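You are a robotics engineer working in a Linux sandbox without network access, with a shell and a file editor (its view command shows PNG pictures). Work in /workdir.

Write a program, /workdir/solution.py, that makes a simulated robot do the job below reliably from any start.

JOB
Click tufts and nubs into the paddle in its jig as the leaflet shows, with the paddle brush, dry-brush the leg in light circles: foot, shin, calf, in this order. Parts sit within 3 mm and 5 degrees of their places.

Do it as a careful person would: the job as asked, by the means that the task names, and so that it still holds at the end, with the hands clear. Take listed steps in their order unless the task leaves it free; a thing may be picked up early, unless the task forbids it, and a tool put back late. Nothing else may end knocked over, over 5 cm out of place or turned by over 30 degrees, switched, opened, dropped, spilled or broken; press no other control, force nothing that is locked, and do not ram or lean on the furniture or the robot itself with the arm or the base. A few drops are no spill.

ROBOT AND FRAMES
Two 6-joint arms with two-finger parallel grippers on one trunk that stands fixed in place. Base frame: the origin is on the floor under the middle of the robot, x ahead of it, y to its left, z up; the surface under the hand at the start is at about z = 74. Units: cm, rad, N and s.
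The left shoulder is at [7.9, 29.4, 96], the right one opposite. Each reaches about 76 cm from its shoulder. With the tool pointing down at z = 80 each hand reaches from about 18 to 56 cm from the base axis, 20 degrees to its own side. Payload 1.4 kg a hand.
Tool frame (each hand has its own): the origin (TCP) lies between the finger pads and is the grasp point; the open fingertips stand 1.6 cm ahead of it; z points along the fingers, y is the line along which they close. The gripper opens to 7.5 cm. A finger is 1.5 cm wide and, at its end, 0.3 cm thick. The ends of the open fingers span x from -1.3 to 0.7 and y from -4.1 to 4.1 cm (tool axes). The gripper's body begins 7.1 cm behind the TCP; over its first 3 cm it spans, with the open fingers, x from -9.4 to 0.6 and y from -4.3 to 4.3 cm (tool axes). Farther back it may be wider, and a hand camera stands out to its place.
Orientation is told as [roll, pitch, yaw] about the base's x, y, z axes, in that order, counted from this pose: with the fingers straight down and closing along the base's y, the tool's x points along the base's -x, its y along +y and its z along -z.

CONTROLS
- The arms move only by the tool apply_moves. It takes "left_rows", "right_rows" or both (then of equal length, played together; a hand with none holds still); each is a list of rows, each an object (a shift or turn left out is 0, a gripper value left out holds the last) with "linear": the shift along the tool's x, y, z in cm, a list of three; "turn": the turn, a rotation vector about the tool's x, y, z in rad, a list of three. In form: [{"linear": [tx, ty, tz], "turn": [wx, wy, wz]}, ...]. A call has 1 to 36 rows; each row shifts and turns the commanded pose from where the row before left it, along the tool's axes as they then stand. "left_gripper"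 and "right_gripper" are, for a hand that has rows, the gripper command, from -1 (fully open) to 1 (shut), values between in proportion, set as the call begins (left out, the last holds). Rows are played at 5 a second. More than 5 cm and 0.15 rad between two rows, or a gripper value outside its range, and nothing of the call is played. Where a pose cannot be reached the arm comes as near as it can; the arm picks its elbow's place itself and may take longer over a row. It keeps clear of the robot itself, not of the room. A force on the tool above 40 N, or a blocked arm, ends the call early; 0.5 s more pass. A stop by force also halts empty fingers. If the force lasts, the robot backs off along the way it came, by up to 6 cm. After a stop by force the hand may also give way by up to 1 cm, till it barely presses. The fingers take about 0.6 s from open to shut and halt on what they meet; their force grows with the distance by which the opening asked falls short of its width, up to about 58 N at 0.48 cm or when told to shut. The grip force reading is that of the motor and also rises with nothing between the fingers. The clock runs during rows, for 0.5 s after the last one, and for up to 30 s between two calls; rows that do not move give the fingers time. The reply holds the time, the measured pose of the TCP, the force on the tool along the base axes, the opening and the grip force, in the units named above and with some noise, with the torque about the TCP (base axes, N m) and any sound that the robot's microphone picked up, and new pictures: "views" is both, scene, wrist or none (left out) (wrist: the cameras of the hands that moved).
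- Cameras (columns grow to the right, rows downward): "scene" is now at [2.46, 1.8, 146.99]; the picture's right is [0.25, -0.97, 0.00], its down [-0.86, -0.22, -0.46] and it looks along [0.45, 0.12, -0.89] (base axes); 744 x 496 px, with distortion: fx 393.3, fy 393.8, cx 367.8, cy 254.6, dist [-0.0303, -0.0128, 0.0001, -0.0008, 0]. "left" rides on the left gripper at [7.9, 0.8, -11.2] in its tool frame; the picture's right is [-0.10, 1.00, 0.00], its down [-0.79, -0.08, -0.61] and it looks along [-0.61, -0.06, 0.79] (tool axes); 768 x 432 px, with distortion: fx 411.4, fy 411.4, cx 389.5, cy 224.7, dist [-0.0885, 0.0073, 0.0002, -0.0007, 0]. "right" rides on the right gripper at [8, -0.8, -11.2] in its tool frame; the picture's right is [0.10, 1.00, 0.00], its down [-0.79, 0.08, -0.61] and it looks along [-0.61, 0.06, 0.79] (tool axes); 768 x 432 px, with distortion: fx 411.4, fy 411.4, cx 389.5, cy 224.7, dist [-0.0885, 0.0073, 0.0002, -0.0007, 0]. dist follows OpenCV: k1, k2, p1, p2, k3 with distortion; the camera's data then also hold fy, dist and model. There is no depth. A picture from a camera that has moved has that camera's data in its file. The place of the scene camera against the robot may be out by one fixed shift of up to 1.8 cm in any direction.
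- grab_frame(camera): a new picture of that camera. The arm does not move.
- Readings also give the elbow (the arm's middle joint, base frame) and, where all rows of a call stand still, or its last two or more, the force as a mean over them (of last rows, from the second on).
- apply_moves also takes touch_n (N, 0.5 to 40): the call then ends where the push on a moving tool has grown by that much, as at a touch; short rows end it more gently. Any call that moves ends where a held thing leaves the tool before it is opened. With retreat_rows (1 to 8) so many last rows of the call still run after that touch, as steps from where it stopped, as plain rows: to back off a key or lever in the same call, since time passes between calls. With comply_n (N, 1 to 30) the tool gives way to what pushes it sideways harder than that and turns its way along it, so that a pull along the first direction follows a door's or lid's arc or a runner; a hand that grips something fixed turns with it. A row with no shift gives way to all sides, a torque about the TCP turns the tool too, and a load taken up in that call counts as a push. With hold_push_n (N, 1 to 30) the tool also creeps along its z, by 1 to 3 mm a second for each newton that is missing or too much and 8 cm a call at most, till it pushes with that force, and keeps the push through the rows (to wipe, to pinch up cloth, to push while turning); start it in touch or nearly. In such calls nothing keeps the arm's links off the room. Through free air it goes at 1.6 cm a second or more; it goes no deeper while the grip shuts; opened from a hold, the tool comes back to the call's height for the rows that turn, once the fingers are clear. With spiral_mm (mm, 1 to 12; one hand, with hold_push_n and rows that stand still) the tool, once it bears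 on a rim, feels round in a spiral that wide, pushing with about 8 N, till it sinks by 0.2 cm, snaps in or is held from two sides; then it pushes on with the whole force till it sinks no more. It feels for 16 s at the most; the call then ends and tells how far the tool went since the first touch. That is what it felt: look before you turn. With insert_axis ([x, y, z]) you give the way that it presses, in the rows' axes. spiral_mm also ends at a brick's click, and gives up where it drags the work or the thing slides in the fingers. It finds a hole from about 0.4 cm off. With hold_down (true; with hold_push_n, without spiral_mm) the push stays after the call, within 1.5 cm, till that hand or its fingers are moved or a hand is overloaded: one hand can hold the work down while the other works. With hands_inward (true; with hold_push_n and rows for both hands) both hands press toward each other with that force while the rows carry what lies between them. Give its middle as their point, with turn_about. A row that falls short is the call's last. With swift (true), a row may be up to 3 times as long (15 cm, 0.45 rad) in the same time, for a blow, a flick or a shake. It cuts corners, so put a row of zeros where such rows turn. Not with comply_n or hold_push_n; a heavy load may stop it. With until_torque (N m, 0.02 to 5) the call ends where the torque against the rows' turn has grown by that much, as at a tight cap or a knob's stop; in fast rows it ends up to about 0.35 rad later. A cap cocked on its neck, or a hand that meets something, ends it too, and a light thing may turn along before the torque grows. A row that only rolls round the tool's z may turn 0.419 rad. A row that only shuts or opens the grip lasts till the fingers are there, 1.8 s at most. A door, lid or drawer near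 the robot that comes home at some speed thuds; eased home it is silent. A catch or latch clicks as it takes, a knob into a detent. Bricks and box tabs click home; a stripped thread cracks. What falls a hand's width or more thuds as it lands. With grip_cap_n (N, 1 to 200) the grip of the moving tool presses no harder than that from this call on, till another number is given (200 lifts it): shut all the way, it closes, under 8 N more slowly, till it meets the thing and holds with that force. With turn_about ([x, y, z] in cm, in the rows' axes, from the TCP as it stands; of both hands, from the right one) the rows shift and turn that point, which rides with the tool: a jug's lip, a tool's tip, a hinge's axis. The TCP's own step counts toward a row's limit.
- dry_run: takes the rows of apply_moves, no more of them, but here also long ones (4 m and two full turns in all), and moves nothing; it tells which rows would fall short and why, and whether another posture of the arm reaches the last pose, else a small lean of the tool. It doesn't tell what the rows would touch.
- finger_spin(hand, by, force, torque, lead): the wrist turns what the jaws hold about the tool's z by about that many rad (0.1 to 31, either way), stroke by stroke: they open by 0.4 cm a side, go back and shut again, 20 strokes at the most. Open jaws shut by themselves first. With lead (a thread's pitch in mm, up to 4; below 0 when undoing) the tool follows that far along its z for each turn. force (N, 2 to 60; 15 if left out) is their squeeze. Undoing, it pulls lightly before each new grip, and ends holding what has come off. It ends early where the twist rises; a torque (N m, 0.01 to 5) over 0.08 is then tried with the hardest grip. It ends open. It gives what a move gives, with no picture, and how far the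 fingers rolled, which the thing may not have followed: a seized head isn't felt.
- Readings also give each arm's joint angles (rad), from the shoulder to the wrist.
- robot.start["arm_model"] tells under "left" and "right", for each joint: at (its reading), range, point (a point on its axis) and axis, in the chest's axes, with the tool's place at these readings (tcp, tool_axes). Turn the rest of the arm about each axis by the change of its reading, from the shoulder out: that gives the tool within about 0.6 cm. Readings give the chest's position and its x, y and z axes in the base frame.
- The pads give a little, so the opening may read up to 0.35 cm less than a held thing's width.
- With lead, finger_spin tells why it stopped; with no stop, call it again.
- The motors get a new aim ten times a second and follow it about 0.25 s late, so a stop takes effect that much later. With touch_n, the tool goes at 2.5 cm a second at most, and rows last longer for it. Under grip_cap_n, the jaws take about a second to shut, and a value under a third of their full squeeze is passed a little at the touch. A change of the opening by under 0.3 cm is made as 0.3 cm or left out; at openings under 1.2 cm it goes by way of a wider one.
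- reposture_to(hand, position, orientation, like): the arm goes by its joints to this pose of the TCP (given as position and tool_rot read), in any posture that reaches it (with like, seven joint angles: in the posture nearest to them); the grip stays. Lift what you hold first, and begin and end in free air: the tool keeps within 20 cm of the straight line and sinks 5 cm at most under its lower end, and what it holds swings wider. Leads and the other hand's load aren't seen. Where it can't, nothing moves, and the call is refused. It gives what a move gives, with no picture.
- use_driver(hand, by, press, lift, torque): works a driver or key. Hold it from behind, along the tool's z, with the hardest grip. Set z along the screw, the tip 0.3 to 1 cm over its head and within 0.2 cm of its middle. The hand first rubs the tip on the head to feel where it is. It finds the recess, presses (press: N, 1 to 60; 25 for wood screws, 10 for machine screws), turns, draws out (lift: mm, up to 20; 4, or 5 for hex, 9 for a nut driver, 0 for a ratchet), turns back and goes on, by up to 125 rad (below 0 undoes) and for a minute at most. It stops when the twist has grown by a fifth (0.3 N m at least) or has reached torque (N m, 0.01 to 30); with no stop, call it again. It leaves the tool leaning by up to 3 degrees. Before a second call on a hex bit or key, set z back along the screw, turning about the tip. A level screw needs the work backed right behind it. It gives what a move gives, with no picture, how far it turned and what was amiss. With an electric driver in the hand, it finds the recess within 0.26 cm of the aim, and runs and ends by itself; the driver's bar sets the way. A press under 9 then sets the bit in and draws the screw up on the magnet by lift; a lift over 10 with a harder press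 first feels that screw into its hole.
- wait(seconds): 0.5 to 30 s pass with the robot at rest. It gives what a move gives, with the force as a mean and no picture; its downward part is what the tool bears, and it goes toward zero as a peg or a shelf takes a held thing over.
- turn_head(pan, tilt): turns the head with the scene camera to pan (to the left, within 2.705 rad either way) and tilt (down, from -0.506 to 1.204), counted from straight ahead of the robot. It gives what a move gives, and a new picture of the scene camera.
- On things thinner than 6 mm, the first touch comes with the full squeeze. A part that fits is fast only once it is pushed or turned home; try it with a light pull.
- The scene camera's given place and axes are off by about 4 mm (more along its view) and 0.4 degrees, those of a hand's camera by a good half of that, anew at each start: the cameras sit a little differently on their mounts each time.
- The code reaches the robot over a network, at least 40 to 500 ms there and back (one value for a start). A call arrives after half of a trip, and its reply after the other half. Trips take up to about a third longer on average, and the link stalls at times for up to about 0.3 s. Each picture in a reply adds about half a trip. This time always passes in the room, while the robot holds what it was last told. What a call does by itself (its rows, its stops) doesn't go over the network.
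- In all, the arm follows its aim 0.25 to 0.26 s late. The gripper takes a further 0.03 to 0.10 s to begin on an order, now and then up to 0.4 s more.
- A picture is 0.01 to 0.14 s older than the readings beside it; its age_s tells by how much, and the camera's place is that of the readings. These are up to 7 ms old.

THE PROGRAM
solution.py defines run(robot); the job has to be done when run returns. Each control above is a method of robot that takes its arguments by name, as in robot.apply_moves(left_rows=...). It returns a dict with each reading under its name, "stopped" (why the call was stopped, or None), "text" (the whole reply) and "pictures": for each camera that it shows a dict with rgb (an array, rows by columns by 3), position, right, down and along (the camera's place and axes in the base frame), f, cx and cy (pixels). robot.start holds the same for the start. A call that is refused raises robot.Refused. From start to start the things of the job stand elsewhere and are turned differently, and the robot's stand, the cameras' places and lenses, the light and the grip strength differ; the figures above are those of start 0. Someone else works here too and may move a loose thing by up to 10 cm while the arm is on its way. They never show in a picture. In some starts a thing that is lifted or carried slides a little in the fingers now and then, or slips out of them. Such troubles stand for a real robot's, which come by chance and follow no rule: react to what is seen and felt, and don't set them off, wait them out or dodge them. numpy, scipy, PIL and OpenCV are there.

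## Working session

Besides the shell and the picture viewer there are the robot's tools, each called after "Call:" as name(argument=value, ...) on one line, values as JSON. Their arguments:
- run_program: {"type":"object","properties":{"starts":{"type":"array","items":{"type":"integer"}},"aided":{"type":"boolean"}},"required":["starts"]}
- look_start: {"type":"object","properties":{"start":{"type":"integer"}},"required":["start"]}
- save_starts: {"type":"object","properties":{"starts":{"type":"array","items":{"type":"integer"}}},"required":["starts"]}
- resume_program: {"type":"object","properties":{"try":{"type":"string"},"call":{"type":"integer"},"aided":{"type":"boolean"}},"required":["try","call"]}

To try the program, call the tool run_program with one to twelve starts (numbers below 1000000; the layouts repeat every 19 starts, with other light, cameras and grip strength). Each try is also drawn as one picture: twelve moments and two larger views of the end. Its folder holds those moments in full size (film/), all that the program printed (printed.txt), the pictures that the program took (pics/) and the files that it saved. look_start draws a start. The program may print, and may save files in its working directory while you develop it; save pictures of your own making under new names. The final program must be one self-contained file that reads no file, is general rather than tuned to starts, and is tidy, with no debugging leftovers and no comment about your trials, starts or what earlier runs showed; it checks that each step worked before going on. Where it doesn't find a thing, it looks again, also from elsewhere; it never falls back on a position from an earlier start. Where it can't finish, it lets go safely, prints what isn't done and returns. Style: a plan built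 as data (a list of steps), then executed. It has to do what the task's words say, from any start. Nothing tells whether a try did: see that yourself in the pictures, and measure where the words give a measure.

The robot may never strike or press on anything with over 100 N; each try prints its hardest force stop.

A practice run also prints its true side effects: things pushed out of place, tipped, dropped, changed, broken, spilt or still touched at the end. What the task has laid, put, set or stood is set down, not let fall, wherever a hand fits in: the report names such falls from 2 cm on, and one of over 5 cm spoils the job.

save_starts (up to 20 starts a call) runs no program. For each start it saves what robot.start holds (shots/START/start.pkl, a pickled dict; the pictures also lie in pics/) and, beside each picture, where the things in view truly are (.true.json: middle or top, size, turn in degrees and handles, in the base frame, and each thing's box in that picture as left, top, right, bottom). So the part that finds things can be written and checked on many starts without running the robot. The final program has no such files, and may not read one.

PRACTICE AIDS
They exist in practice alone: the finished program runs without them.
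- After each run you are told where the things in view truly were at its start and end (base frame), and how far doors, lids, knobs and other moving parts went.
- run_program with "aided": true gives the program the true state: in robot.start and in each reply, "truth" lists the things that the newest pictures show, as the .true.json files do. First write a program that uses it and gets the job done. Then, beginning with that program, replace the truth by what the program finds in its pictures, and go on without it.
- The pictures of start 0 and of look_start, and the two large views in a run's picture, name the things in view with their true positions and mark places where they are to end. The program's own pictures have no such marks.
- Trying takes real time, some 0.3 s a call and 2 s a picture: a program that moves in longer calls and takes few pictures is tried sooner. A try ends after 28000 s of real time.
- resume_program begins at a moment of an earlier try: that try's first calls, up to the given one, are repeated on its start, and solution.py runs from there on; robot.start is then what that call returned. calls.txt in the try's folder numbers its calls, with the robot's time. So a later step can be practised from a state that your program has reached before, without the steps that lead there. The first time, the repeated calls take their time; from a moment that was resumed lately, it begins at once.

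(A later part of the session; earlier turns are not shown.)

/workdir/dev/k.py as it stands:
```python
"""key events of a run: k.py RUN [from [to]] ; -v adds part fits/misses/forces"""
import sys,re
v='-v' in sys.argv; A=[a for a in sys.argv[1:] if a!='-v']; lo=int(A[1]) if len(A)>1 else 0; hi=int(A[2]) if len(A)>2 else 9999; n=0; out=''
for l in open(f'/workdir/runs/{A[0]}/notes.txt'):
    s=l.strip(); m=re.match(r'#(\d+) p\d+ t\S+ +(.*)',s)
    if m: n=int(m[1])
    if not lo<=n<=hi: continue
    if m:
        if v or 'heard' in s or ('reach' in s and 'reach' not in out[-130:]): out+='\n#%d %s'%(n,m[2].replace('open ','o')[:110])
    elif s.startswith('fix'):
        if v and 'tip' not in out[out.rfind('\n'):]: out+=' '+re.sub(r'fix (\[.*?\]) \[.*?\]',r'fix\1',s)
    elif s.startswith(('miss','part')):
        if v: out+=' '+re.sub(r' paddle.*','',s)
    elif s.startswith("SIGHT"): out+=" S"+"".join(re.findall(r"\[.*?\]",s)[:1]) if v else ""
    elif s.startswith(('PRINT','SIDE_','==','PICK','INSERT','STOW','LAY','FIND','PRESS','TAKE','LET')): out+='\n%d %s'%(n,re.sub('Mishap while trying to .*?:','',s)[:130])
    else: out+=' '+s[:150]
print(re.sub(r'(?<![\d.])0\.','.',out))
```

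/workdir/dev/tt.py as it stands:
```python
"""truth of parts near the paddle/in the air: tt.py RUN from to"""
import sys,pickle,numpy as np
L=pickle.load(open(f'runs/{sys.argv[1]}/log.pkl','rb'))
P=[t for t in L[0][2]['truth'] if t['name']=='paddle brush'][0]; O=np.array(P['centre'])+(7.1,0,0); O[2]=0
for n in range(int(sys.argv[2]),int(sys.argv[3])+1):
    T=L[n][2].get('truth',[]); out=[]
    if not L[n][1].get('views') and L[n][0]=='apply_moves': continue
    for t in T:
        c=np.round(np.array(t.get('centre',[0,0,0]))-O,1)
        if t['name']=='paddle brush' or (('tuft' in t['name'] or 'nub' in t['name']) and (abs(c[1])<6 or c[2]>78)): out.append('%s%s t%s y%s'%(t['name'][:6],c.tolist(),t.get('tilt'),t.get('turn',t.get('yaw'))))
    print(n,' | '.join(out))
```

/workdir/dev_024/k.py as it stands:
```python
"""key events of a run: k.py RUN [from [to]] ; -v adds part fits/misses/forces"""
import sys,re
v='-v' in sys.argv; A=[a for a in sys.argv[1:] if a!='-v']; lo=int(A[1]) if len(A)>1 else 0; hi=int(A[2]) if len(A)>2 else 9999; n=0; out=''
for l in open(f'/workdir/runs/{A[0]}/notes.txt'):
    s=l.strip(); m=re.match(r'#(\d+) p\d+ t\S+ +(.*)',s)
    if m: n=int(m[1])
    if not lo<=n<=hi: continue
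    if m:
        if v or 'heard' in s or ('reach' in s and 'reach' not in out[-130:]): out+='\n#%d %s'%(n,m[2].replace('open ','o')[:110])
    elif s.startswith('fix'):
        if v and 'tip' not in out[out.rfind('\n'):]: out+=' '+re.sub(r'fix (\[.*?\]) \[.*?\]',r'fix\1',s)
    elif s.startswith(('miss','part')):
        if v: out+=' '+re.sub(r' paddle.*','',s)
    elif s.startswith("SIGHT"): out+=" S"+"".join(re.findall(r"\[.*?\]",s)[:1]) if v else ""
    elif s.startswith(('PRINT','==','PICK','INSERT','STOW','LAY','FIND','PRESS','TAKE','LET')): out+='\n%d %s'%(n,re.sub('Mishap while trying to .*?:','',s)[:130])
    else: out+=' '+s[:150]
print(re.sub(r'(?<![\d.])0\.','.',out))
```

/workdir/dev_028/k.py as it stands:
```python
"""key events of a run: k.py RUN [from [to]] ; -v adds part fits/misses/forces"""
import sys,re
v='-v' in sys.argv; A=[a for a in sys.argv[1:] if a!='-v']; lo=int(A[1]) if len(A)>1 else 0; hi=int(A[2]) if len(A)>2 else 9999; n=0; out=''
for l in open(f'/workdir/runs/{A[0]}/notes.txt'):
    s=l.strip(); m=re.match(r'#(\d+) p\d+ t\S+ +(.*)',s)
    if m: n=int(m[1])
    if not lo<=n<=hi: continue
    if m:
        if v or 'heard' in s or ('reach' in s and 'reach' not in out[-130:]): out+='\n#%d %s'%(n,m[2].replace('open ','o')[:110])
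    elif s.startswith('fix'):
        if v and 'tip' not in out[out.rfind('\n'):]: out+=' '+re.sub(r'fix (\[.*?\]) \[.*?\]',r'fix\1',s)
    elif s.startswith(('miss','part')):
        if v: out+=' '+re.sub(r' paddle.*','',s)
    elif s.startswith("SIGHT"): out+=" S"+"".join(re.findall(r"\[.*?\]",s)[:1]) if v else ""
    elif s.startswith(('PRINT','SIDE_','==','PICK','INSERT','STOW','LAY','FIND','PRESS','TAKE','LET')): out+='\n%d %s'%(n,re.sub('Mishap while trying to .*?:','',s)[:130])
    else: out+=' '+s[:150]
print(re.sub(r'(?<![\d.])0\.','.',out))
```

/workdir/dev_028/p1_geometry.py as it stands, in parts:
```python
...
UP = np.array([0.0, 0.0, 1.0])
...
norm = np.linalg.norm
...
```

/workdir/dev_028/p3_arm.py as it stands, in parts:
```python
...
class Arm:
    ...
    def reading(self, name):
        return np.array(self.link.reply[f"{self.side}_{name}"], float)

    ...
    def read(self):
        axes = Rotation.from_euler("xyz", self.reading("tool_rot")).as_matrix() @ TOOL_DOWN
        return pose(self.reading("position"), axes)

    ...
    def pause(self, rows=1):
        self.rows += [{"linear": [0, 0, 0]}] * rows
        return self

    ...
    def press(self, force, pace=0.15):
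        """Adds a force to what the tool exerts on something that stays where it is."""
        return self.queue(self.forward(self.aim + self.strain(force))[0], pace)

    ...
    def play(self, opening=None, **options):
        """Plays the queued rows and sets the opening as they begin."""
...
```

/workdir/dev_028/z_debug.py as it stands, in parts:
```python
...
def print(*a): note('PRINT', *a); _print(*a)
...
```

View /workdir/v/a.png

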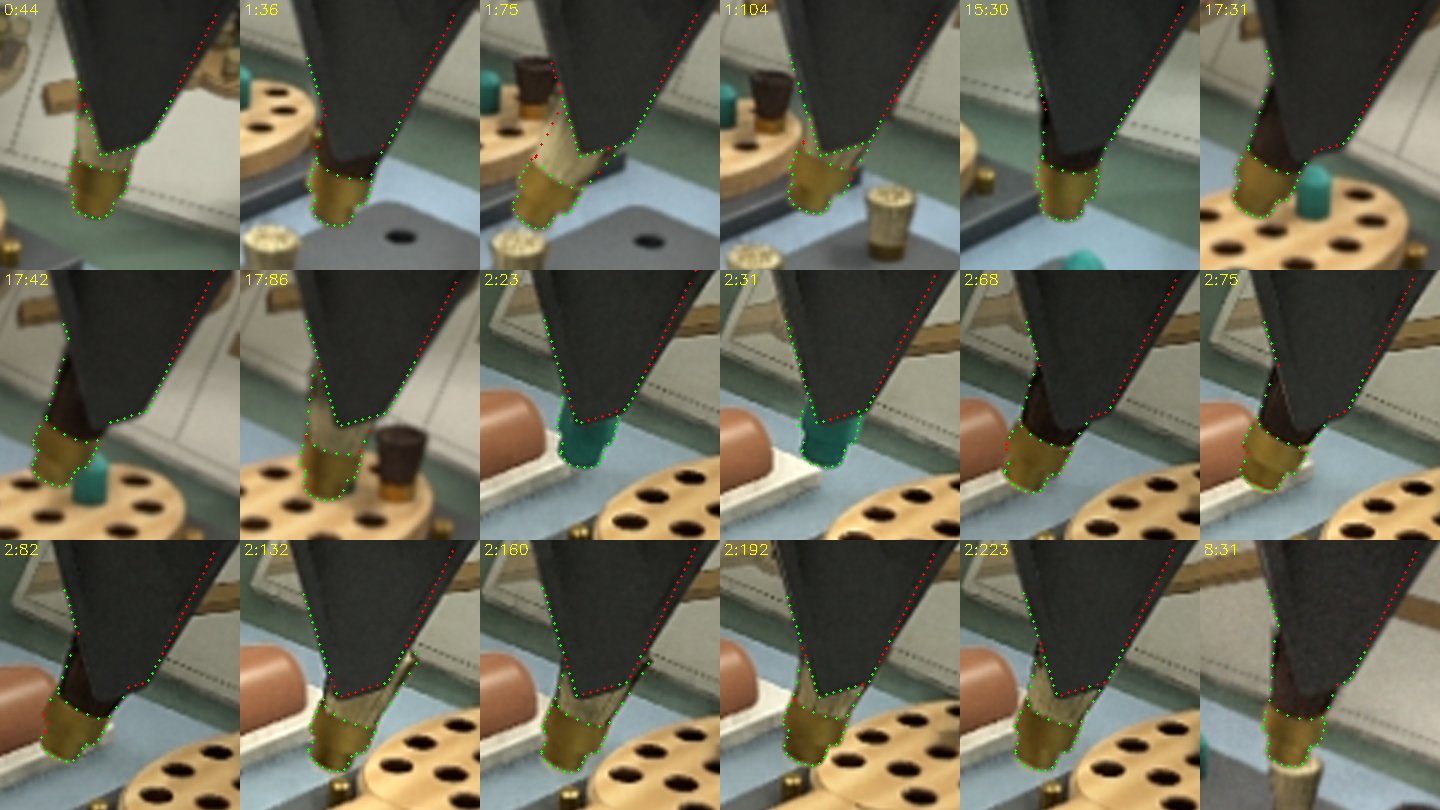

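```bash
cd /workdir
for a in "028_start115 165 173" "028_start39 149 159" "028_start39 45 52" "028_start113 134 146" "028_start55 66 72"; do echo "== $a"; python3 dev/k.py $a -v | cut -c1-200; python3 dev/tt.py $a | python3 -c "
import sys,re
for l in sys.stdin:
    n,r=l.strip().split(' ',1) if ' ' in l.strip() else (l.strip(),'')
    print(n,[x for x in r.split(' | ') if not re.search(r'(79\.1|78\.8)\] t[01] ',x)])"; done
```

```text
== 028_start115 165 173

#165 L9 o3.44 F[-5.9, 5.5, 1.5] fix[.01 .05 -.02] tip [.46 -27.71 77.64] sup .83 miss [.01 -.10 .35]
#166 L11 o3.44 F[.2, .2, 1.6] fix[-.03 .03 .01] tip [.57 -27.81 78.25] sup .84 miss [-.10 -.00 -.25]
#167 L11 o3.44 F[-6.7, 5.6, .8] fix[.01 -.01 -.00] tip [.52 -27.89 77.94] sup .83 miss [-.05 .08 .05]
#168 L2 o1.61 F[-.3, .4, 1.7] fix[.12 .01 -.04] tip [.60 -27.94 77.90] sup .82 part pale .73 [-.01 -.01 -.00 -.29 -.40 -.06] part pale .73 [-.00 -.01 -.00 -.01 -.35 -.02]
168 INSERT 78.2 [-3.80 2.06 80.75] [-.13 .64]
#169 L26 o1.61 F[-.1, .2, 1.3] fix[.03 -.06 .40] tip [-3.13 1.86 83.26] sup .75 part pale .71 [-.02 -.01 -.04 -.06 .08 -.06] miss [.22 -.03 -2.51]
#170 L10 o1.61 F[-.3, 1.1, 1.5] fix[.06 -.01 .02] tip [-2.88 1.83 80.71] sup .72 part pale .73 [.01 .02 .01 .34 -.08 .02] miss [-.03 -.02 -1.19]
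#171 L4 o1.61 F[-3.6, 1.5, 10.7] fix[-.01 -.02 .08] tip [-2.93 1.82 80.15] sup .68 miss [.06 -.01 -.63]
#172 L4 o1.61 F[-7.6, 1.9, 17.8] fix[.06 -.02 .12] tip [-2.21 1.69 80.15] sup .73 miss [-.69 .13 -.63]
172 SIDE_VIEW
#173 L14 o1.61 F[-3.6, 2.8, -1.2]
165 ['paddle[-6.6, 0.1, 77.4] t0 y-91.0']
166 ['paddle[-6.6, 0.1, 77.4] t0 y-91.0']
167 ['paddle[-6.6, 0.1, 77.4] t0 y-91.0']
168 ['paddle[-6.6, 0.1, 77.4] t0 y-91.0']
169 ['pale b[-3.0, 1.8, 82.8] t1 y-69.0', 'paddle[-6.6, 0.1, 77.4] t0 y-91.0']
170 ['pale b[-2.7, 1.7, 80.2] t1 y-70.0', 'paddle[-6.6, 0.1, 77.4] t0 y-91.0']
171 ['pale b[-2.8, 1.7, 79.7] t1 y-70.0', 'paddle[-6.6, 0.1, 77.4] t0 y-91.0']
172 ['pale b[-2.4, 1.7, 79.7] t12 y-69.0', 'paddle[-6.6, 0.1, 77.4] t0 y-91.0']
== 028_start39 149 159

#149 L9 o3.45 F[.2, .6, 1.3] fix[-.03 -.01 .04] tip [.58 -27.86 78.21] sup .84 miss [-.13 .06 -.22]
#150 L11 o3.45 F[-1.9, 1.1, .7] fix[.01 .03 -.03] tip [.39 -27.64 77.80] sup .81 miss [.06 -.15 .19]
#151 L11 o3.45 F[-7.2, 5.6, 2.1] fix[-.01 -.02 -.00] tip [.43 -27.92 77.99] sup .82 miss [.02 .12 -.00]
#152 L2 o1.61 F[-5.2, 5.1, 1.9] fix[.03 .05 .02] tip [.47 -27.89 77.98] sup .8 part pale .77 [-.01 -.01 .00 -.23 -.83 -.06] part pale .77 [-.01 -.01 .00 -.08 -.81 -.05]
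152 INSERT 78.2 [-3.87 2.01 80.84] [-.13 .63]
#153 L26 o1.61 F[-1.3, .7, 1.9] fix[.08 -.09 .32] tip [-3.10 1.75 83.38] sup .77 part pale .77 [-.01 -.01 -.01 -.05 .06 -.07] miss [.09 .02 -2.57]
#154 L10 o1.61 F[1.1, .5, 1.9] fix[.04 -.03 .02] tip [-2.87 1.80 80.81] sup .74 part pale .78 [.00 .01 .00 .21 -.05 .02] miss [-.14 -.03 -1.22]
#155 L11 o1.61 F[-2.9, .2, .2] fix[-.01 .02 -.02] tip [-3.12 1.77 80.73] sup .74 part pale .75 [-.01 -.00 -.01 -.06 .03 .02] miss [.11 .01 -1.13]
#156 L11 o1.61 F[-1.7, -.1, 1.8] fix[-.02 -.03 .02] tip [-3.07 1.76 80.78] sup .75 part pale .73 [-.00 -.00 .00 -.04 .03 .02] miss [.06 .01 -1.18]
#157 L4 o1.61 F[-3.6, .7, 6.7] fix[.04 -.02 .05] tip [-3.05 1.79 80.20] sup .72 miss [.07 -.00 -.60]
#158 L4 o1.60 F[-6.4, 1.8, 15.7] fix[.02 -.01 .17] tip [-2.20 1.61 80.18] sup .71 miss [-.85 .18 -.59]
158 SIDE_VIEW
#159 L14 o1.60 F[-4.1, 2.9, -.2]
149 ['paddle[-6.6, 0.0, 77.4] t0 y-90.0']
150 ['paddle[-6.6, 0.0, 77.4] t0 y-90.0']
151 ['paddle[-6.6, 0.0, 77.4] t0 y-90.0']
152 ['paddle[-6.6, 0.0, 77.4] t0 y-90.0']
153 ['pale b[-2.9, 1.7, 82.8] t1 y-71.0', 'paddle[-6.6, 0.0, 77.4] t0 y-90.0']
154 ['pale b[-2.6, 1.7, 80.3] t1 y-71.0', 'paddle[-6.6, 0.0, 77.4] t0 y-90.0']
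155 ['pale b[-2.9, 1.7, 80.2] t1 y-71.0', 'paddle[-6.6, 0.0, 77.4] t0 y-90.0']
156 ['pale b[-2.8, 1.7, 80.2] t1 y-71.0', 'paddle[-6.6, 0.0, 77.4] t0 y-90.0']
157 ['pale b[-2.8, 1.7, 79.7] t1 y-71.0', 'paddle[-6.6, 0.0, 77.4] t0 y-90.0']
158 ['pale b[-2.4, 1.6, 79.7] t16 y-69.0', 'paddle[-6.6, 0.1, 77.4] t0 y-90.0']
== 028_start39 45 52

#45 L9 o3.43 F[-7.2, 4.4, -.3] fix[.06 .06 .06] tip [1.06 -17.09 78.40] sup .8 miss [-.31 .04 -.16]
#46 L11 o3.43 F[-1.7, 1.4, 1.7] fix[.01 -.02 .02] tip [.67 -16.91 78.40] sup .8 miss [.09 -.14 -.16]
#47 L2 o1.62 F[-3.5, 1.7, 3.2] fix[-.01 -.03 .01] tip [.66 -16.98 78.39] sup .79 part pale .83 [-.01 .02 -.00 -1.19 1.41 -.06] part pale .82 [.00 .01 -.01 -1.26 1.13 -.03]
47 INSERT 78.2 [4.38 -.07 81.41] [-.02 .42]
#48 L22 o1.62 F[1.6, -.5, .9] fix[-.08 -.06 .07] tip [4.73 -.19 83.69] sup .93 part pale .79 [-.00 .03 -.00 .71 -.06 .00] miss [.25 .07 -2.51]
#49 L10 o1.62 F[.2, .6, 1.6] fix[.03 .01 .04] tip [5.04 -.17 81.28] sup .92 part pale .78 [-.01 -.01 -.01 .12 .07 -.03] miss [-.01 .08 -1.28]
#50 L4 o1.62 F[1.6, -.9, 9.2] fix[-.01 -.13 .13] tip [5.10 -.19 80.75] sup .93 miss [-.05 .09 -.74]
#51 L5 o1.62 F[-1.7, -.5, 17.7] fix[.02 -.00 .20] tip [4.99 -.14 80.70] sup .93 miss [-.06 .07 -.70]
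51 SIDE_VIEW
#52 L14 o1.62 F[-2.2, .8, -2.5]
45 ['paddle[-7.0, 0.0, 77.4] t0 y-90.0']
46 ['paddle[-7.0, 0.0, 77.4] t0 y-90.0']
47 ['paddle[-7.0, 0.0, 77.4] t0 y-90.0']
48 ['pale b[4.8, -0.2, 82.8] t2 y-73.0', 'paddle[-7.0, 0.0, 77.4] t0 y-90.0']
49 ['pale b[5.1, -0.1, 80.3] t2 y-73.0', 'paddle[-7.0, 0.0, 77.4] t0 y-90.0']
50 ['pale b[5.1, -0.2, 79.8] t2 y-73.0', 'paddle[-7.0, 0.0, 77.4] t0 y-90.0']
51 ['pale b[5.2, -0.1, 79.8] t2 y-73.0', 'paddle[-6.9, 0.0, 77.4] t0 y-90.0']
== 028_start113 134 146

#134 R11 o3.42 F[-.8, .0, 2.3] fix[.18 -.20 -.00] tip [.52 -28.41 80.44] sup .68 part pale .86 [-.01 -.00 .00 .00 .00 .00] miss [-.13 .28 -2.39]
#135 R9 o3.42 F[-.8, -.8, 2.2] fix[.21 .06 -.13] tip [.63 -28.16 78.05] sup .65 miss [-.23 .03 -.00]
#136 R10 o3.42 F[-.9, -1.1, .9] fix[-.02 -.01 .03] tip [.43 -28.18 77.99] sup .66 miss [-.04 .05 .06]
#137 R2 o1.63 F[-4.5, -3.3, 1.6] fix[-.01 .05 -.04] tip [.48 -28.05 77.94] sup .67 part pale .8 [.01 .01 -.00 -.29 .90 -.00] part pale .8 [.01 .00 .01 -.26 .70 .01]
137 INSERT 78.2 [-3.88 -2.18 80.94] [-.52 .44]
#138 R25 o1.60 F[-3.4, -4.1, -1.3] fix[.05 -.23 -.47] tip [-3.29 -2.36 82.40] sup .82 part pale .67 [-.01 -.02 -.02 -.29 -.06 .05] miss [.03 .47 -1.68]
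#139 R9 o1.60 F[3.6, 3.8, -.7] fix[.02 -.04 -.01] tip [-3.32 -1.97 80.56] sup .86 part pale .64 [-.00 .02 .01 .30 .19 .06] miss [.04 .12 -1.02]
#140 R11 o1.60 F[.6, 1.9, .2] fix[-.06 -.01 -.05] tip [-3.32 -1.94 80.61] sup .87 part pale .63 [-.00 .00 -.00 .05 .08 .06] miss [.04 .10 -1.08]
#141 R11 o1.60 F[1.5, 2.4, .8] fix[.06 .01 .13] tip [-3.25 -1.68 81.17] sup .87 part pale .48 [.00 .01 .01 .17 .08 .06] miss [-.03 -.13 -1.63]
#142 R11 o1.60 F[2.4, 2.2, 1.3] fix[.04 .04 .07] tip [-3.16 -1.73 81.03] sup .9 part pale .51 [-.00 .02 .01 .28 .13 .06] miss [-.12 -.10 -1.49]
#143 R11 o1.60 F[-5.4, -6.4, .1] fix[-.03 -.07 -.08] tip [-3.17 -1.72 80.70] sup .89 part pale .63 [.00 -.02 -.00 -.44 -.12 .03] miss [-.10 -.08 -.86]
#144 R4 o1.60 F[1.1, 3.2, 10.7] fix[-.10 .10 .10] tip [-3.29 -1.80 80.36] sup .85 miss [.01 .01 -.82]
#145 R5 o1.60 F[-2.4, -.9, 18.8] fix[-.10 .11 .23] tip [-3.35 -1.79 80.32] sup .85 miss [.03 .00 -.79]
145 SIDE_VIEW
#146 R10 o1.60 F[3.8, 2.2, -.9]
134 ['paddle[-6.8, 0.0, 77.4] t0 y-91.0']
135 ['paddle[-6.8, 0.0, 77.4] t0 y-91.0']
136 ['paddle[-6.8, 0.0, 77.4] t0 y-91.0']
137 ['paddle[-6.8, 0.0, 77.4] t0 y-91.0']
138 ['pale b[-3.0, -2.1, 81.8] t1 y-91.0', 'paddle[-6.8, 0.0, 77.4] t0 y-91.0']
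139 ['pale b[-3.0, -1.8, 80.0] t2 y-91.0', 'paddle[-6.8, 0.0, 77.4] t0 y-91.0']
140 ['pale b[-3.0, -1.7, 80.0] t2 y-91.0', 'paddle[-6.8, 0.0, 77.4] t0 y-91.0']
141 ['pale b[-2.9, -1.5, 80.5] t2 y-91.0', 'paddle[-6.8, 0.0, 77.4] t0 y-91.0']
142 ['pale b[-2.8, -1.6, 80.3] t2 y-91.0', 'paddle[-6.8, 0.0, 77.4] t0 y-91.0']
143 ['pale b[-2.8, -1.6, 80.1] t2 y-91.0', 'paddle[-6.8, 0.0, 77.4] t0 y-91.0']
144 ['pale b[-2.9, -1.6, 79.8] t2 y-91.0', 'paddle[-6.8, 0.0, 77.4] t0 y-91.0']
145 ['pale b[-2.9, -1.6, 79.7] t2 y-91.0', 'paddle[-6.8, 0.0, 77.4] t0 y-91.0']
== 028_start55 66 72

#66 L9 o3.42 F[-3.9, 6.0, 1.2] fix[.01 .03 -.02] tip [-14.26 -27.88 78.00] sup .83 miss [.00 -.19 .24]
#67 L11 o3.42 F[-.7, 1.7, 1.7] fix[-.02 -.05 -.00] tip [-14.16 -28.03 78.38] sup .83 miss [-.10 -.04 -.14]
#68 L2 o1.62 F[-4.9, 6.4, 1.2] fix[-.06 .08 .01] tip [-14.18 -28.09 78.30] sup .83 part dark .99 [-.00 .00 .00 .43 .38 -.16] part dark .99 [-.00 .00 .02 -.08 .05 -.06]
68 INSERT 78.2 [3.12 -2.08 81.31] [1.01 .42]
#69 L32 o1.62 F[-7.2, 3.7, -.4] fix[-.01 -.37 .44] tip [3.42 -2.01 83.95] sup .93 part dark .99 [.00 -.01 -.00 -.52 -.37 .00] miss [.20 .35 -2.85]
#70 L11 o1.62 F[-4.9, 2.6, .3] fix[.07 .07 .01] tip [3.55 -1.73 81.19] sup .96 part dark .93 [-.00 -.01 -.01 -.33 -.17 -.03] miss [.00 .03 -1.27]
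#71 L6 o1.62 F[-6.1, 3.7, 4.5] fix[.03 -.07 .06] tip [4.02 -2.16 80.63] sup .96 miss [-.46 .39 -.72]
71 SIDE_VIEW
#72 L18 o1.62 F[3.4, -4.6, .8]
66 ['paddle[-6.8, 0.1, 77.4] t0 y-91.0']
67 ['paddle[-6.8, 0.1, 77.4] t0 y-91.0']
68 ['paddle[-6.8, 0.1, 77.4] t0 y-91.0']
69 ['dark b[3.6, -2.1, 83.2] t3 y1.0', 'paddle[-6.8, 0.1, 77.4] t0 y-91.0']
70 ['dark b[3.8, -1.8, 80.4] t3 y2.0', 'paddle[-6.8, 0.1, 77.4] t0 y-91.0']
71 ['dark b[4.2, -2.2, 79.8] t1 y1.0', 'paddle[-6.8, 0.1, 77.4] t0 y-91.0']
```

```bash
cd /workdir; cat dev/p9_plan.py; cat dev/build.sh; cat dev/e9.py; cat dev/ed.py; sed -n 14,18p runs/028_start40/calls.txt | cut -c1-200; grep -n "HOLES\b" -A6 dev/p1_geometry.py | head -30
```

```text
# ---------------------------------------------------------------- the plan

ATTEMPTS = 6
PLAN = (
    [("check the hand cameras", find_cameras, ()), ("find the board", find_board, ()), ("find the leg", find_leg, ())]
    + [(f"check the {side} hand against the board", survey, (side,)) for side in ("right", "left")]
    + [(f"click a {kind} part into the {hole} hole", click_in, (kind, hole)) for kind, hole in LEAFLET]
    + [("see where the leg lies now", find_leg, ()),
       ("take the brush", hold_brush, (FACE_GRIP,)),
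       ("turn the bristles down", hold_brush, (BACK_GRIP,))]
    + [(f"brush the {patch}", brush_patch, (patch,)) for patch in ("foot", "shin", "calf")]
    + [("turn the bristles up", hold_brush, (FACE_GRIP,)),
       ("put the brush back", put_back, ()),
       ("take the hands away", clear_hands, ())]
)


def carry_out(bench, title, step, arguments):
    """Does a step, anew after a mishap; False if it can't be done."""
    for attempt in range(ATTEMPTS):
        try:
            if attempt:
                recover(bench)
            step(bench, *arguments)
            return True
        except Failed as mishap:
            print(f"Mishap while trying to {title}: {mishap}.")
    return False


def run(robot):
    bench = Bench(robot)
    for index, entry in enumerate(PLAN):
        if not carry_out(bench, *entry):
            let_go(bench)
            print("Not done: " + "; ".join(title for title, _, _ in PLAN[index:]) + ".")
            return
    print("Done.")
#!/bin/bash
# build.sh [extra dev files...]  -> solution.py ; "final" for no debug tail
cd /workdir
cat dev/p[0-9]_*.py > solution.py
if [ "$1" != final ]; then cat dev/z_debug.py "$@" >> solution.py; fi
python3 -c "exec(open('solution.py').read())" && wc -l solution.py
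mkdir -p old; cp solution.py old/sol_$(date +%H%M%S).py

PLAN=PLAN[:1]+[("assume",assume,())]+PLAN[1:4]+PLAN[17:]
def sub(path,old,new):
    t=open('/workdir/dev/'+path).read(); assert t.count(old)==1,(t.count(old),old[:60]); open('/workdir/dev/'+path,'w').write(t.replace(old,new))
def between(path,a,b,new):
    t=open('/workdir/dev/'+path).read(); assert t.count(a)==1,(t.count(a),a); i=t.index(a); j=t.index(b,i+len(a)) if b else len(t); open('/workdir/dev/'+path,'w').write(t[:i]+new+t[j:])
14 36.4 s apply_moves
15 37.9 s apply_moves
16 39.5 s apply_moves
17 42.5 s apply_moves
18 45.5 s apply_moves
86:HOLES = {
87-    "middle far": (2.2, 0), "middle": (0, 0), "middle near": (-2.2, 0), "tip": (4.93, 0),
88-    "first left": (3.55, 1.84), "first right": (3.55, -1.84),
89-    "second left": (1.29, 2.53), "second right": (1.29, -2.53),
90-    "third left": (-1.12, 2.49), "third right": (-1.12, -2.49),
91-    "fourth left": (-3.32, 1.71), "fourth right": (-3.32, -1.71),
92-}
--
179:    + [Solid("hole", ring(x, y, 0, 0.64), "hole", 1) for x, y in HOLES.values()])
180-LEG = [   # the leg's frame lies over the middle of its card, level with the skin
181-    Solid("card", np.vstack([rounded(-10, 10, -20, 20, z, 0.1) for z in (-3.77, -2.77)]), "card", 0.5),
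182-    Solid("foot", slab((-4.43, -16.01, 2.85), (7.09, -17.27, 1.85), (-2.88, -13.4, 3.3)), "skin", 1),
183-    Solid("shin", slab((-0.59, 5.05, 6.05), (-3.25, -12.77, 3.09)), "skin", 1),
184-    Solid("calf", slab((-0.6, 13.54, 5.77), (-0.59, 5.05, 6.05)), "skin", 1)]
185-PATCHES = {"foot": (-0.7, -15.6, 0), "shin": (-1.9, -3.8, 0), "calf": (-0.7, 9.6, 0)}
```

```bash
cd /workdir; cat dev/p8_mishaps.py
```

```text
# ---------------------------------------------------------------- after a mishap

TILTS = (-0.6, -0.45, -0.3, -0.15, 0.1, 0.3, 0.45, 0.55, 0.65, 0.75)
MOST_LEAN = 0.6       # a part that leans no more than this gets its peg into a socket
CELLS = np.array([(x, y, z) for x, z in ((-10.55, PLATE_Z), (-3.05, PLATE_Z), (-19.3, BOARD_Z))
                  for y in (-25.25, -19.75, -14.25)])     # between the sockets, and before the rack
LOOKS = {"nub": (0.9, "nub"), "pale": (0.9, "pale", "brass"), "dark": (0.9, "dark", "lit dark", "brass"),
         "paddle": (3.5, "wood")}     # a thing's radius and colours
SURROUNDS = [Solid("floor", box((-45, 0), (-39, 51), [0]), "board", 0),
             Solid("table", box((-26, 10), (-39, 51), [TABLE_Z]), "board", 0),
             Solid("leaflet", box((10.5, 30), (-60, 60), [110]), "card", 0)]


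class Relief:
    """The heights of some solids as a map. Away from the board, clutter is assumed."""
    PITCH, CORNER, SHAPE = 0.15, (-45, -60), np.array([500, 850])

    def __init__(self, solids):
        self.heights = np.full(self.SHAPE, TABLE_Z + 9, np.float32)
        for solid in sorted(SURROUNDS + solids, key=lambda s: s.points[:, 2].max()):
            cv2.fillConvexPoly(self.heights, cv2.convexHull(self.cells(solid.points)[:, ::-1].copy()),
                               float(solid.points[:, 2].max()))

    def cells(self, points):
        return np.clip((points[:, :2] - self.CORNER) / self.PITCH, 0, self.SHAPE - 1).astype(np.int32)

    def gaps(self, points):
        return points[:, 2] - self.heights[tuple(self.cells(points).T)]

    def clears(self, tool, opening):
        return self.gaps(apply(tool, hand_points(opening))).min() > 0


def scenery(bench, without, eye=UP * 200):
    """The solids of all that is known to lie on the table, but for one thing."""
    loose = [part for part in bench.parts if not part.holder and part is not without]
    brush = bench.brush_solids(eye) if bench.in_jig and without is not bench.paddle else []
    return [PLANK] + placed(LEG, bench.leg) + BOARD + bench.part_solids(loose, eye) + brush


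def sightings(bench, view, camera, thing, height=0.8):
    """The likeliest places for a thing, at a height above what it rests on: blobs of its colours
    that the known things don't explain."""
    eye, known = camera[:3, 3], scenery(bench, thing, camera[:3, 3])
    relief, owners = Relief(known), view.paint(placed(known, inverse(camera)))[0]
    seen, expected = tone(view.rgb), tone([COLOUR[s.colour] for s in known + [PLANK]])[owners]
    seen -= np.median((seen - expected)[owners < len(known)], axis=0)
    radius, *colours = LOOKS[thing.kind]
    mismatch = np.min([unlike(seen - tone(COLOUR[colour])) for colour in colours], axis=0)
    evidence = np.maximum(0, np.minimum(unlike(seen - expected), 0.6) - mismatch)
    size = 0.7 * radius * view.focal[0] / norm(eye - thing.frame[:3, 3])
    blobs = cv2.GaussianBlur(evidence, (0, 0), size) - cv2.GaussianBlur(evidence, (0, 0), 2.5 * size)
    found = []
    for _ in range(40):
        _, strength, _, pixel = cv2.minMaxLoc(blobs)
        cv2.circle(blobs, pixel, int(4 * size), 0, -1)
        ray = camera[:3, :3] @ view.rays(pixel)
        heights = np.array([TABLE_Z, BOARD_Z, PLATE_Z, FACE_Z, SKIN_Z]) + height
        points = eye + np.outer((heights - eye[2]) / min(ray[2], -0.05), ray)
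        found += [(strength / (20 + norm(place - thing.frame[:3, 3])), place)
                  for place in points[np.abs(relief.gaps(points) - height) < 0.25]]
    return [place for _, place in sorted(found, key=lambda entry: -entry[0])]


def free_seats(bench, part):
    """Where a part's foot can go: in the rack's free sockets, and in the paddle's free holes."""
    seats = [(x, y, PLATE_Z - PEG) for x, y in SOCKETS] + [seat(bench, hole)[:3, 3] for hole in HOLES]
    others = np.array([other.frame[:3, 3] for other in bench.parts if other is not part])
    return [np.array(place) for place in seats if norm(others - place, axis=1).min() > 1]


def lying(kind, middle, heading):
    """The pose of a part on its side, with its head toward a heading."""
    return pose(middle, rot(UP * heading) @ rot([0, np.pi / 2, 0])) @ pose(-UP * HEIGHT[kind] / 2)


def foot_in(socket, axis):
    """Where the foot of a part is that leans in a socket."""
    lean = axis * (1, 1, 0)
    return socket + (UP - axis) * PEG / 2 + norm(lean) * (0.8 * UP - 0.25 * lean)


def guesses_for(bench, part):
    """Fits of a stray part to the newest hand picture: on its side, on its peg, in a seat or leaning in one."""
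    half = UP * HEIGHT[part.kind] / 2
    low, high = (sightings(bench, bench.view, bench.viewer.camera, part, height)[:2] for height in (0.8, half[2]))
    fits = []
    for guess in ([lying(part.kind, place, turn * np.pi / 8) for place in low for turn in range(16)]
                  + [pose(place - half) for place in high]):
        part.put(guess)
        fits.append(bench.fit_part(part, (np.array([0.4, 0.4, 0.03]), np.array([0.03, 0.03, 0.2])), 27))
    for free in free_seats(bench, part):
        if any(norm(free - place) < 5 for place in low + high):
            part.put(pose(free))
            fits.append(bench.fit_part(part, level(0.05, 0)))
        if any(norm(free - place) < 2.5 for place in low):
            for turn, lean in product(range(12), (0.65, 1.05)):
                axes = rot(UP * turn * np.pi / 6) @ rot([0, lean, 0])
                part.put(pose(foot_in(free, axes[:, 2]), axes))
                fits.append(bench.fit_part(part, (0.05, 0.1)))
    others = np.array([apply(other.frame, half) for other in bench.parts if other is not part])
    return [fit for fit in fits if fit.support > 0.5 and norm(others - apply(fit.frame, half), axis=1).min() > 1.2]


def seated(bench, part, frame):
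    return frame[2, 2] > 0.95 and any(norm(frame[:3, 3] - free) < 0.3 for free in free_seats(bench, part))


def find_part(bench, part):
    """Takes a hand camera to where the head camera shows something like the part, and to where
    it was. Each further look, from another side, tells between the poses that fit the one before."""
    view, board = next(overviews(bench))
    last = part.frame
    hints = [hint for hint in sightings(bench, view, inverse(board), part) if apply(inverse(bench.leg), hint)[1] < -20]
    for hint in hints[:1] + [last[:3, 3]] + hints[1:3]:
        arm = min(bench.arms, key=lambda a: norm(hint - apply(a.base, a.pivots[0])))
        fits = []
        for aside in np.array([0, 0.7, 0.2]) * (1 if arm is bench.right else -1):
            part.put(pose(hint))
            hover(bench, arm, np.clip(hint[:2], (-15, -28), (0, 0)), [5], aside)
            options = []
            for fit in fits:
                part.put(fit.frame)
                again = bench.fit_part(part, level(0.05, 0.03), 3)
                options.append((fit.support + again.support + 0.2 * seated(bench, part, fit.frame), again.frame))
            merit, frame = max(options, key=lambda option: option[0], default=(0, pose(hint)))
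            part.put(frame)
            if merit > 1.2:
                return
            fits = guesses_for(bench, part)
    part.put(last)
    raise Failed("the part is not to be seen")


def stray_grip(kind, frame, quarter, tilt):
    """The tool's pose on a part at some pose, and the width between the fingers. They close across
    the part, or on one that lies, from end to end if they are turned by an odd number of quarters."""
    axes, lies = tool_axes(heading_of(frame[:3, 2]) + quarter * np.pi / 2, tilt), abs(frame[2, 2]) < 0.7
    along, width = (HEIGHT[kind] / 2, HEIGHT[kind]) if lies and quarter % 2 else (HEIGHT[kind] - 1, WIDTH[kind])
    below = lies * (WIDTH[kind] / 2 - 0.25 - max(0.6 * np.sin(tilt), -0.8 * np.sin(tilt)))
    return pose(apply(frame, UP * along) - UP * below - axes @ FINGERTIP, axes), width


def can_go(arm, relief, tool, width):
    return relief.clears(tool, width + 1.6) and arm.reaches(tool) and arm.reaches(raised(tool, 6))


def stands(bench, relief, arm, part):
    """The ways in which an arm can come to a free socket: the foot's place and the tool's axes."""
    sockets = sorted((free for free in free_seats(bench, part) if free[2] < PLATE_Z),
                     key=lambda free: abs(norm(free - apply(arm.base, arm.pivots[0])) - 42))
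    tools = [(socket, pose(socket) @ grip_on(part.kind, arm.bearing(socket) + aside, tilt))
             for aside, socket, tilt in product((0, 0.7, -0.7, 1.4, -1.4), sockets[:3], TILTS)]
    return [(socket, tool[:3, :3]) for socket, tool in tools if can_go(arm, relief, tool, WIDTH[part.kind])]


def best_stand(ways, axis):
    """The least lean of a part whose axis is given in the tool's frame, and the way that has it."""
    leans = [max(angle_between(axes @ axis, UP), 0.2) for _, axes in ways]
    return (min(leans), ways[np.argmin(leans)]) if ways else (np.pi, None)


def stow(bench, part, socket, axes):
    """Sets the held part's peg into a socket and draws the part upright in a light grip."""
    arm, gripped = part.holder, UP * (HEIGHT[part.kind] - 1)

    def home():
        return pose(foot_in(socket, axes @ part.offset[:3, 2]) - axes @ part.offset[:3, 3], axes)

    lower_peg(bench, part, home)
    way = socket + gripped - apply(part.frame, gripped)
    part.put(pose(socket))
    try:
        arm.pause(5).shift(way, 0.04).pause().play(0, grip_cap_n=3)
    finally:
        arm.play(WIDTH[part.kind] + 1.2, grip_cap_n=200)
    arm.rise(2, 0.15).rise(5).play()


def lay_down(bench, relief, part, takers):
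    """Lays the held part down, turned so that one of some arms can lean far toward its peg."""
    arm, kind = part.holder, part.kind
    for tilt, cell, turn in product(TILTS[1:5], CELLS, sorted(np.arange(-3, 3.1, 0.25), key=abs)):
        frame, *nearly = (lying(kind, cell + UP * WIDTH[kind] / 2, heading_of(part.frame[:3, 2]) + turn + off)
                          for off in (0, -0.15, 0.15))
        axes = rot(UP * turn) @ arm.frame[:3, :3]
        tool = pose(apply(frame, UP * 1.6) - axes @ apply(part.offset, UP * 1.6), axes)
        if can_go(arm, relief, raised(tool, 0.3), arm.opening) and any(
                all(can_go(taker, relief, *stray_grip(kind, near, 0, tilt)) for near in nearly) for taker in takers):
            break
    else:
        raise Failed("there is no place for the part")
    arm.to(raised(tool, 6), 0.6).pause().to(raised(tool, 2.5), 0.3).pause().play(views="wrist")
    for height in (1, 0):
        must_look(bench, arm)
        arm.nudge(raised(tool, height)).play(views="wrist")
    part.put(frame)
    arm.play(arm.opening + 1.2)
    arm.rise(2, 0.15).rise(5).play()


def take_stray_part(bench, relief, part, ways):
    """Picks a part up with the grip that gets it most nearly upright, rather not one tried before."""
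    options = []
    for arm, quarter, tilt in product(bench.arms, range(4), TILTS):
        tool, width = stray_grip(part.kind, part.frame, quarter, tilt)
        if can_go(arm, relief, tool, width):
            lean = best_stand(ways[arm], part.frame[:3, 2] @ tool[:3, :3])[0]
            tries = sum(norm(gap(tool, old) * np.repeat([1, 5], 3)) < 1.2 for old in bench.grips_tried)
            options.append(((lean if lean < MOST_LEAN else width) + 0.1 * abs(tilt - 0.2) + tries, arm, tool, width))
    if not options:
        raise Failed("no hand gets at the part")
    _, arm, tool, width = min(options, key=lambda option: option[0])
    bench.grips_tried.append(tool)
    pick(bench, arm, part, tool, width, 0.2)


def stand_up(bench, part):
    """Gets a stray part to stand in a socket. A hand takes it leaning one way and sets it in
    leaning the other; where there is no room for that, it first lays the part down elsewhere."""
    for _ in range(6):
        if not part.holder:
            find_part(bench, part)
            if seated(bench, part, part.frame):
                part.astray = False
                return
        relief = Relief(scenery(bench, part))
        ways = {arm: stands(bench, relief, arm, part) for arm in bench.arms}
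        if not part.holder:
            take_stray_part(bench, relief, part, ways)
        lean, way = best_stand(ways[part.holder], part.offset[:3, 2])
        if lean < MOST_LEAN + 0.15:
            stow(bench, part, *way)
        else:
            lay_down(bench, relief, part, [arm for arm in bench.arms if ways[arm]])
    raise Failed("the part doesn't stand in a socket")


def find_stray_brush(bench):
    """Finds the brush with the head camera, then more closely with the left hand's."""
    arm, brush = bench.left, bench.paddle
    for view, board in overviews(bench):
        camera, last, fits = inverse(board), brush.frame, []
        for place, heading, side in product(sightings(bench, view, camera, brush, 1.6)[:3],
                                            np.arange(0, 2 * np.pi, np.pi / 16), (np.eye(3), FACE_DOWN)):
            brush.put(pose((*place[:2], FACE_Z), rot(UP * heading) @ side))
            solids, frame = placed(bench.brush_solids(camera[:3, 3]), inverse(brush.frame)), board @ brush.frame
            fits.append(view.fit(solids, frame, leeway(*level(2, 0.1), board[:3, :3]), 30, spacing=2.0))
        best = max(fits, key=support, default=None)
        if best:
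            brush.put(camera @ best.frame)
            hover(bench, arm, apply(brush.frame, (-3, 0, 0)), [10])
            if find_brush(bench, arm, (45, 12, 6), (1, 0.1)):
                return
        brush.put(last)
        clear_hands(bench)


def recover(bench):
    """Takes stock: notes what has left the hands, takes them clear, and finds board and paddle anew."""
    for thing in bench.parts + [bench.paddle]:
        if thing.holder in bench.arms and thing.holder.opening < EMPTY:
            thing.lose()
    holders = [thing.holder for thing in bench.parts + [bench.paddle]]
    for arm in sorted(bench.arms, key=lambda a: a in holders):
        if arm not in holders:
            arm.play(arm.opening + 1)
        if arm.frame[2, 3] < CARRY_Z + 5:
            arm.rise(2, 0.15).rise(5).play()
        elif arm not in holders and norm(gap(bench.left.frame, bench.right.frame)[:3]) < 20:
            arm.shift(-8 * arm.frame[:3, 2]).play()
        park(bench, arm)
    view, board = next(overviews(bench))
    if bench.in_jig:
        brush = bench.paddle
        fit = view.fit(placed(bench.brush_solids(inverse(board)[:3, 3]), inverse(brush.frame)), board @ brush.frame,
                       leeway(*level(0.3, 0.05), board[:3, :3]), 3, placed(BOARD, board), spacing=2.0)
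        if fit.support < 0.5:
            brush.lose()


def let_go(bench):
    """Sets down what the hands still hold, on the rack if nothing better works, and clears them."""
    with suppress(Failed):
        recover(bench)
        if bench.paddle.holder:
            put_back(bench)
    for thing in [t for t in bench.parts + [bench.paddle] if t.holder in bench.arms]:
        arm = thing.holder
        with suppress(Failed):
            arm.rise(5).shift((CELLS[1] - thing.frame[:3, 3]) * (1, 1, 0)).play()
            arm.rise(PLATE_Z - thing.frame[2, 3], 0.2).play(touch_n=8)
        with suppress(Failed):
            arm.play(ROUND_HANDLE)
    with suppress(Failed):
        clear_hands(bench)
```

```bash
cd /workdir; cat > dev/e16.py <<'E'

def wig(b):
    arm=[a for a in b.arms if a.opening<1.7 and a.read[2,3]<86][0]
    def show(t):
        T=b.link.reply.get('truth',[]); p=arm.read[:3,3]
        near=min((x for x in T if 'tuft' in x['name'] or 'nub' in x['name']),key=lambda x:norm(np.array(x['centre'])-p+(0,0,1.5)-(.6,0,0)))
        print(t,near['centre'],near['tilt'],arm.reading('ft_force'),b.link.clicks,[x['centre'] for x in T if x['name']=='paddle brush'])
    arm.play(views='wrist'); show('0')
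    for f,w in ((0,2),(0,3),(0,4),(5,3),(5,3)):
        arm.press(-UP*f,0.08)
        for way in np.array([(1, 0, 0), (-2, 0, 0), (1, 1, 0), (0, -2, 0), (0, 1, 0)]):
            arm.press(w * way, 0.3).pause()
        arm.pause().play(views='wrist'); show((f,w))
PLAN=[("w",wig,())]
E
dev/build.sh dev/e16.py
```

```text
1825 solution.py
```

Call:
resume_program(try="028_start40", call=15, aided=true)

```text
start 40: the program ran to its end; ended at 57 s after 7 calls; force stops 0; side effects: bb nub0 is still touched; picture: runs/029_start40/film.png
truly, at the start (base frame, cm): massage nub middle [42.0, -17.2, 77.2], turned -90.0 degrees; massage nub middle [49.5, -22.7, 77.2], turned -90.0 degrees; massage nub middle [57.0, -6.2, 77.2], turned -90.0 degrees; pale bristle tuft middle [42.0, -6.2, 77.5], turned -90.0 degrees; dark bristle tuft middle [49.5, -11.7, 77.5], turned -90.0 degrees; pale bristle tuft middle [57.0, -22.7, 77.5], turned -90.0 degrees; dark bristle tuft middle [42.0, -22.7, 77.5], turned -90.0 degrees; pale bristle tuft middle [49.5, -17.2, 77.5], turned -90.0 degrees; dark bristle tuft middle [57.0, -17.2, 77.5], turned -90.0 degrees; pale bristle tuft middle [57.0, -11.7, 77.5], turned -90.0 degrees; dark bristle tuft middle [42.0, -11.7, 77.5], turned -90.0 degrees; pale bristle tuft middle [49.5, -6.2, 77.5], turned -90.0 degrees; paddle brush middle [49.3, 5.3, 77.4], turned -90.0 degrees; practice leg middle [49.5, 34.3, 77.3], turned -90.0 degrees; purple face cloth middle [40.3, -46.5, 76.8], its own corners [[42.5, -35.3, 74.3], [46.1, -47.0, 74.5], [36.8, -57.9, 74.3], [46.6, -44.8, 78.6]], 21% lying open; brush work board middle [49.5, 13.8, 75.7], turned -90.0 degrees
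truly, at the end (base frame, cm): massage nub middle [58.8, 5.1, 78.9], turned -63.0 degrees; massage nub middle [49.5, -22.7, 77.2], turned -90.0 degrees; massage nub middle [57.0, -6.2, 77.2], turned -90.0 degrees; pale bristle tuft middle [42.0, -6.2, 77.5], turned -90.0 degrees; dark bristle tuft middle [49.5, -11.7, 77.5], turned -90.0 degrees; pale bristle tuft middle [57.0, -22.7, 77.5], turned -90.0 degrees; dark bristle tuft middle [42.0, -22.7, 77.5], turned -90.0 degrees; pale bristle tuft middle [49.5, -17.2, 77.5], turned -90.0 degrees; dark bristle tuft middle [57.0, -17.2, 77.5], turned -90.0 degrees; pale bristle tuft middle [57.0, -11.7, 77.5], turned -90.0 degrees; dark bristle tuft middle [42.0, -11.7, 77.5], turned -90.0 degrees; pale bristle tuft middle [49.5, -6.2, 77.5], turned -90.0 degrees; paddle brush middle [49.5, 5.3, 77.4], turned -91.0 degrees; practice leg middle [49.5, 34.3, 77.3], turned -90.0 degrees; brush work board middle [49.5, 13.8, 75.7], turned -90.0 degrees; leaflet middle [79.0, 11.6, 87.3], turned -95.0 degrees
0 [58.6, 5.2, 79.3] 1 [0.10 0.90 4.00] 0 [[49.3, 5.3, 77.4]]
(0, 2) [58.7, 5.2, 79.1] 1 [0.90 0.50 1.60] 0 [[49.5, 5.3, 77.4]]
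(0, 3) [58.6, 5.0, 78.9] 1 [-1.10 0.90 1.40] 0 [[49.4, 5.3, 77.4]]
(0, 4) [58.7, 5.1, 78.9] 1 [-0.40 -0.10 0.40] 0 [[49.5, 5.3, 77.4]]
(5, 3) [58.7, 5.1, 78.9] 1 [-2.00 2.20 6.30] 0 [[49.5, 5.3, 77.4]]
(5, 3) [58.8, 5.1, 78.9] 1 [-3.70 1.90 11.70] 0 [[49.5, 5.3, 77.4]]
Done.
```

Call:
resume_program(try="028_start39", call=50, aided=true)

```text
start 39: the program ran to its end; ended at 141 s after 7 calls; force stops 0; side effects: bb pale3 is still touched; picture: runs/030_start39/film.png
truly, at the start (base frame, cm): massage nub middle [42.0, -2.2, 77.2], turned -90.0 degrees; massage nub middle [49.5, -7.7, 77.2], turned -90.0 degrees; massage nub middle [57.0, 8.8, 77.2], turned -90.0 degrees; pale bristle tuft middle [42.0, 8.8, 77.5], turned -90.0 degrees; dark bristle tuft middle [49.5, 3.3, 77.5], turned -90.0 degrees; pale bristle tuft middle [57.0, -7.7, 77.5], turned -90.0 degrees; dark bristle tuft middle [42.0, -7.7, 77.5], turned -90.0 degrees; pale bristle tuft middle [49.5, -2.2, 77.5], turned -90.0 degrees; dark bristle tuft middle [57.0, -2.2, 77.5], turned -90.0 degrees; pale bristle tuft middle [57.0, 3.3, 77.5], turned -90.0 degrees; dark bristle tuft middle [42.0, 3.3, 77.5], turned -90.0 degrees; pale bristle tuft middle [49.5, 8.8, 77.5], turned -90.0 degrees; paddle brush middle [49.3, 20.3, 77.4], turned -90.0 degrees; practice leg middle [49.5, 49.3, 77.3], turned -90.0 degrees; purple face cloth middle [40.3, -31.5, 76.8], its own corners [[42.5, -20.3, 74.3], [46.1, -32.0, 74.5], [36.8, -42.9, 74.3], [46.6, -29.8, 78.6]], 21% lying open; rose soap pack middle [37.5, -54.5, 75.4], turned -87.0 degrees
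truly, at the end (base frame, cm): massage nub middle [56.6, 20.3, 78.8], turned -55.0 degrees; massage nub middle [54.4, 20.5, 78.8], turned -57.0 degrees; massage nub middle [58.8, 20.2, 78.8], turned -81.0 degrees; pale bristle tuft middle [42.0, 8.8, 77.5], turned -90.0 degrees; dark bristle tuft middle [49.5, 3.3, 77.5], turned -90.0 degrees; pale bristle tuft middle [57.0, -7.7, 77.5], turned -90.0 degrees; dark bristle tuft middle [42.0, -7.7, 77.5], turned -90.0 degrees; pale bristle tuft middle [49.5, -2.2, 77.5], turned -90.0 degrees; dark bristle tuft middle [57.0, -2.2, 77.5], turned -90.0 degrees; pale bristle tuft middle [61.5, 20.0, 79.1], turned -73.0 degrees; dark bristle tuft middle [42.0, 3.3, 77.5], turned -90.0 degrees; pale bristle tuft middle [49.5, 8.8, 77.5], turned -90.0 degrees; paddle brush middle [49.6, 20.8, 77.4], turned -94.0 degrees; practice leg middle [49.5, 49.3, 77.3], turned -90.0 degrees; brush work board middle [49.5, 28.8, 75.7], turned -90.0 degrees; leaflet middle [83.2, 26.1, 87.3], turned -88.0 degrees
0 [61.5, 20.2, 79.8] 2 [0.30 -0.50 8.00] 0 [[49.5, 20.3, 77.4]]
(0, 2) [61.6, 20.2, 79.7] 2 [0.80 0.00 6.00] 0 [[49.5, 20.3, 77.4]]
(0, 3) [61.5, 20.1, 79.2] 2 [-0.50 0.60 3.20] 0 [[49.6, 20.5, 77.4]]
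(0, 4) [61.5, 20.0, 79.2] 2 [-2.30 0.30 -0.10] 0 [[49.6, 20.8, 77.4]]
(5, 3) [61.5, 20.0, 79.2] 2 [-6.50 2.00 5.10] 0 [[49.6, 20.8, 77.4]]
(5, 3) [61.5, 20.0, 79.1] 1 [1.50 0.10 14.10] 1 [[49.6, 20.8, 77.4]]
Done.
```

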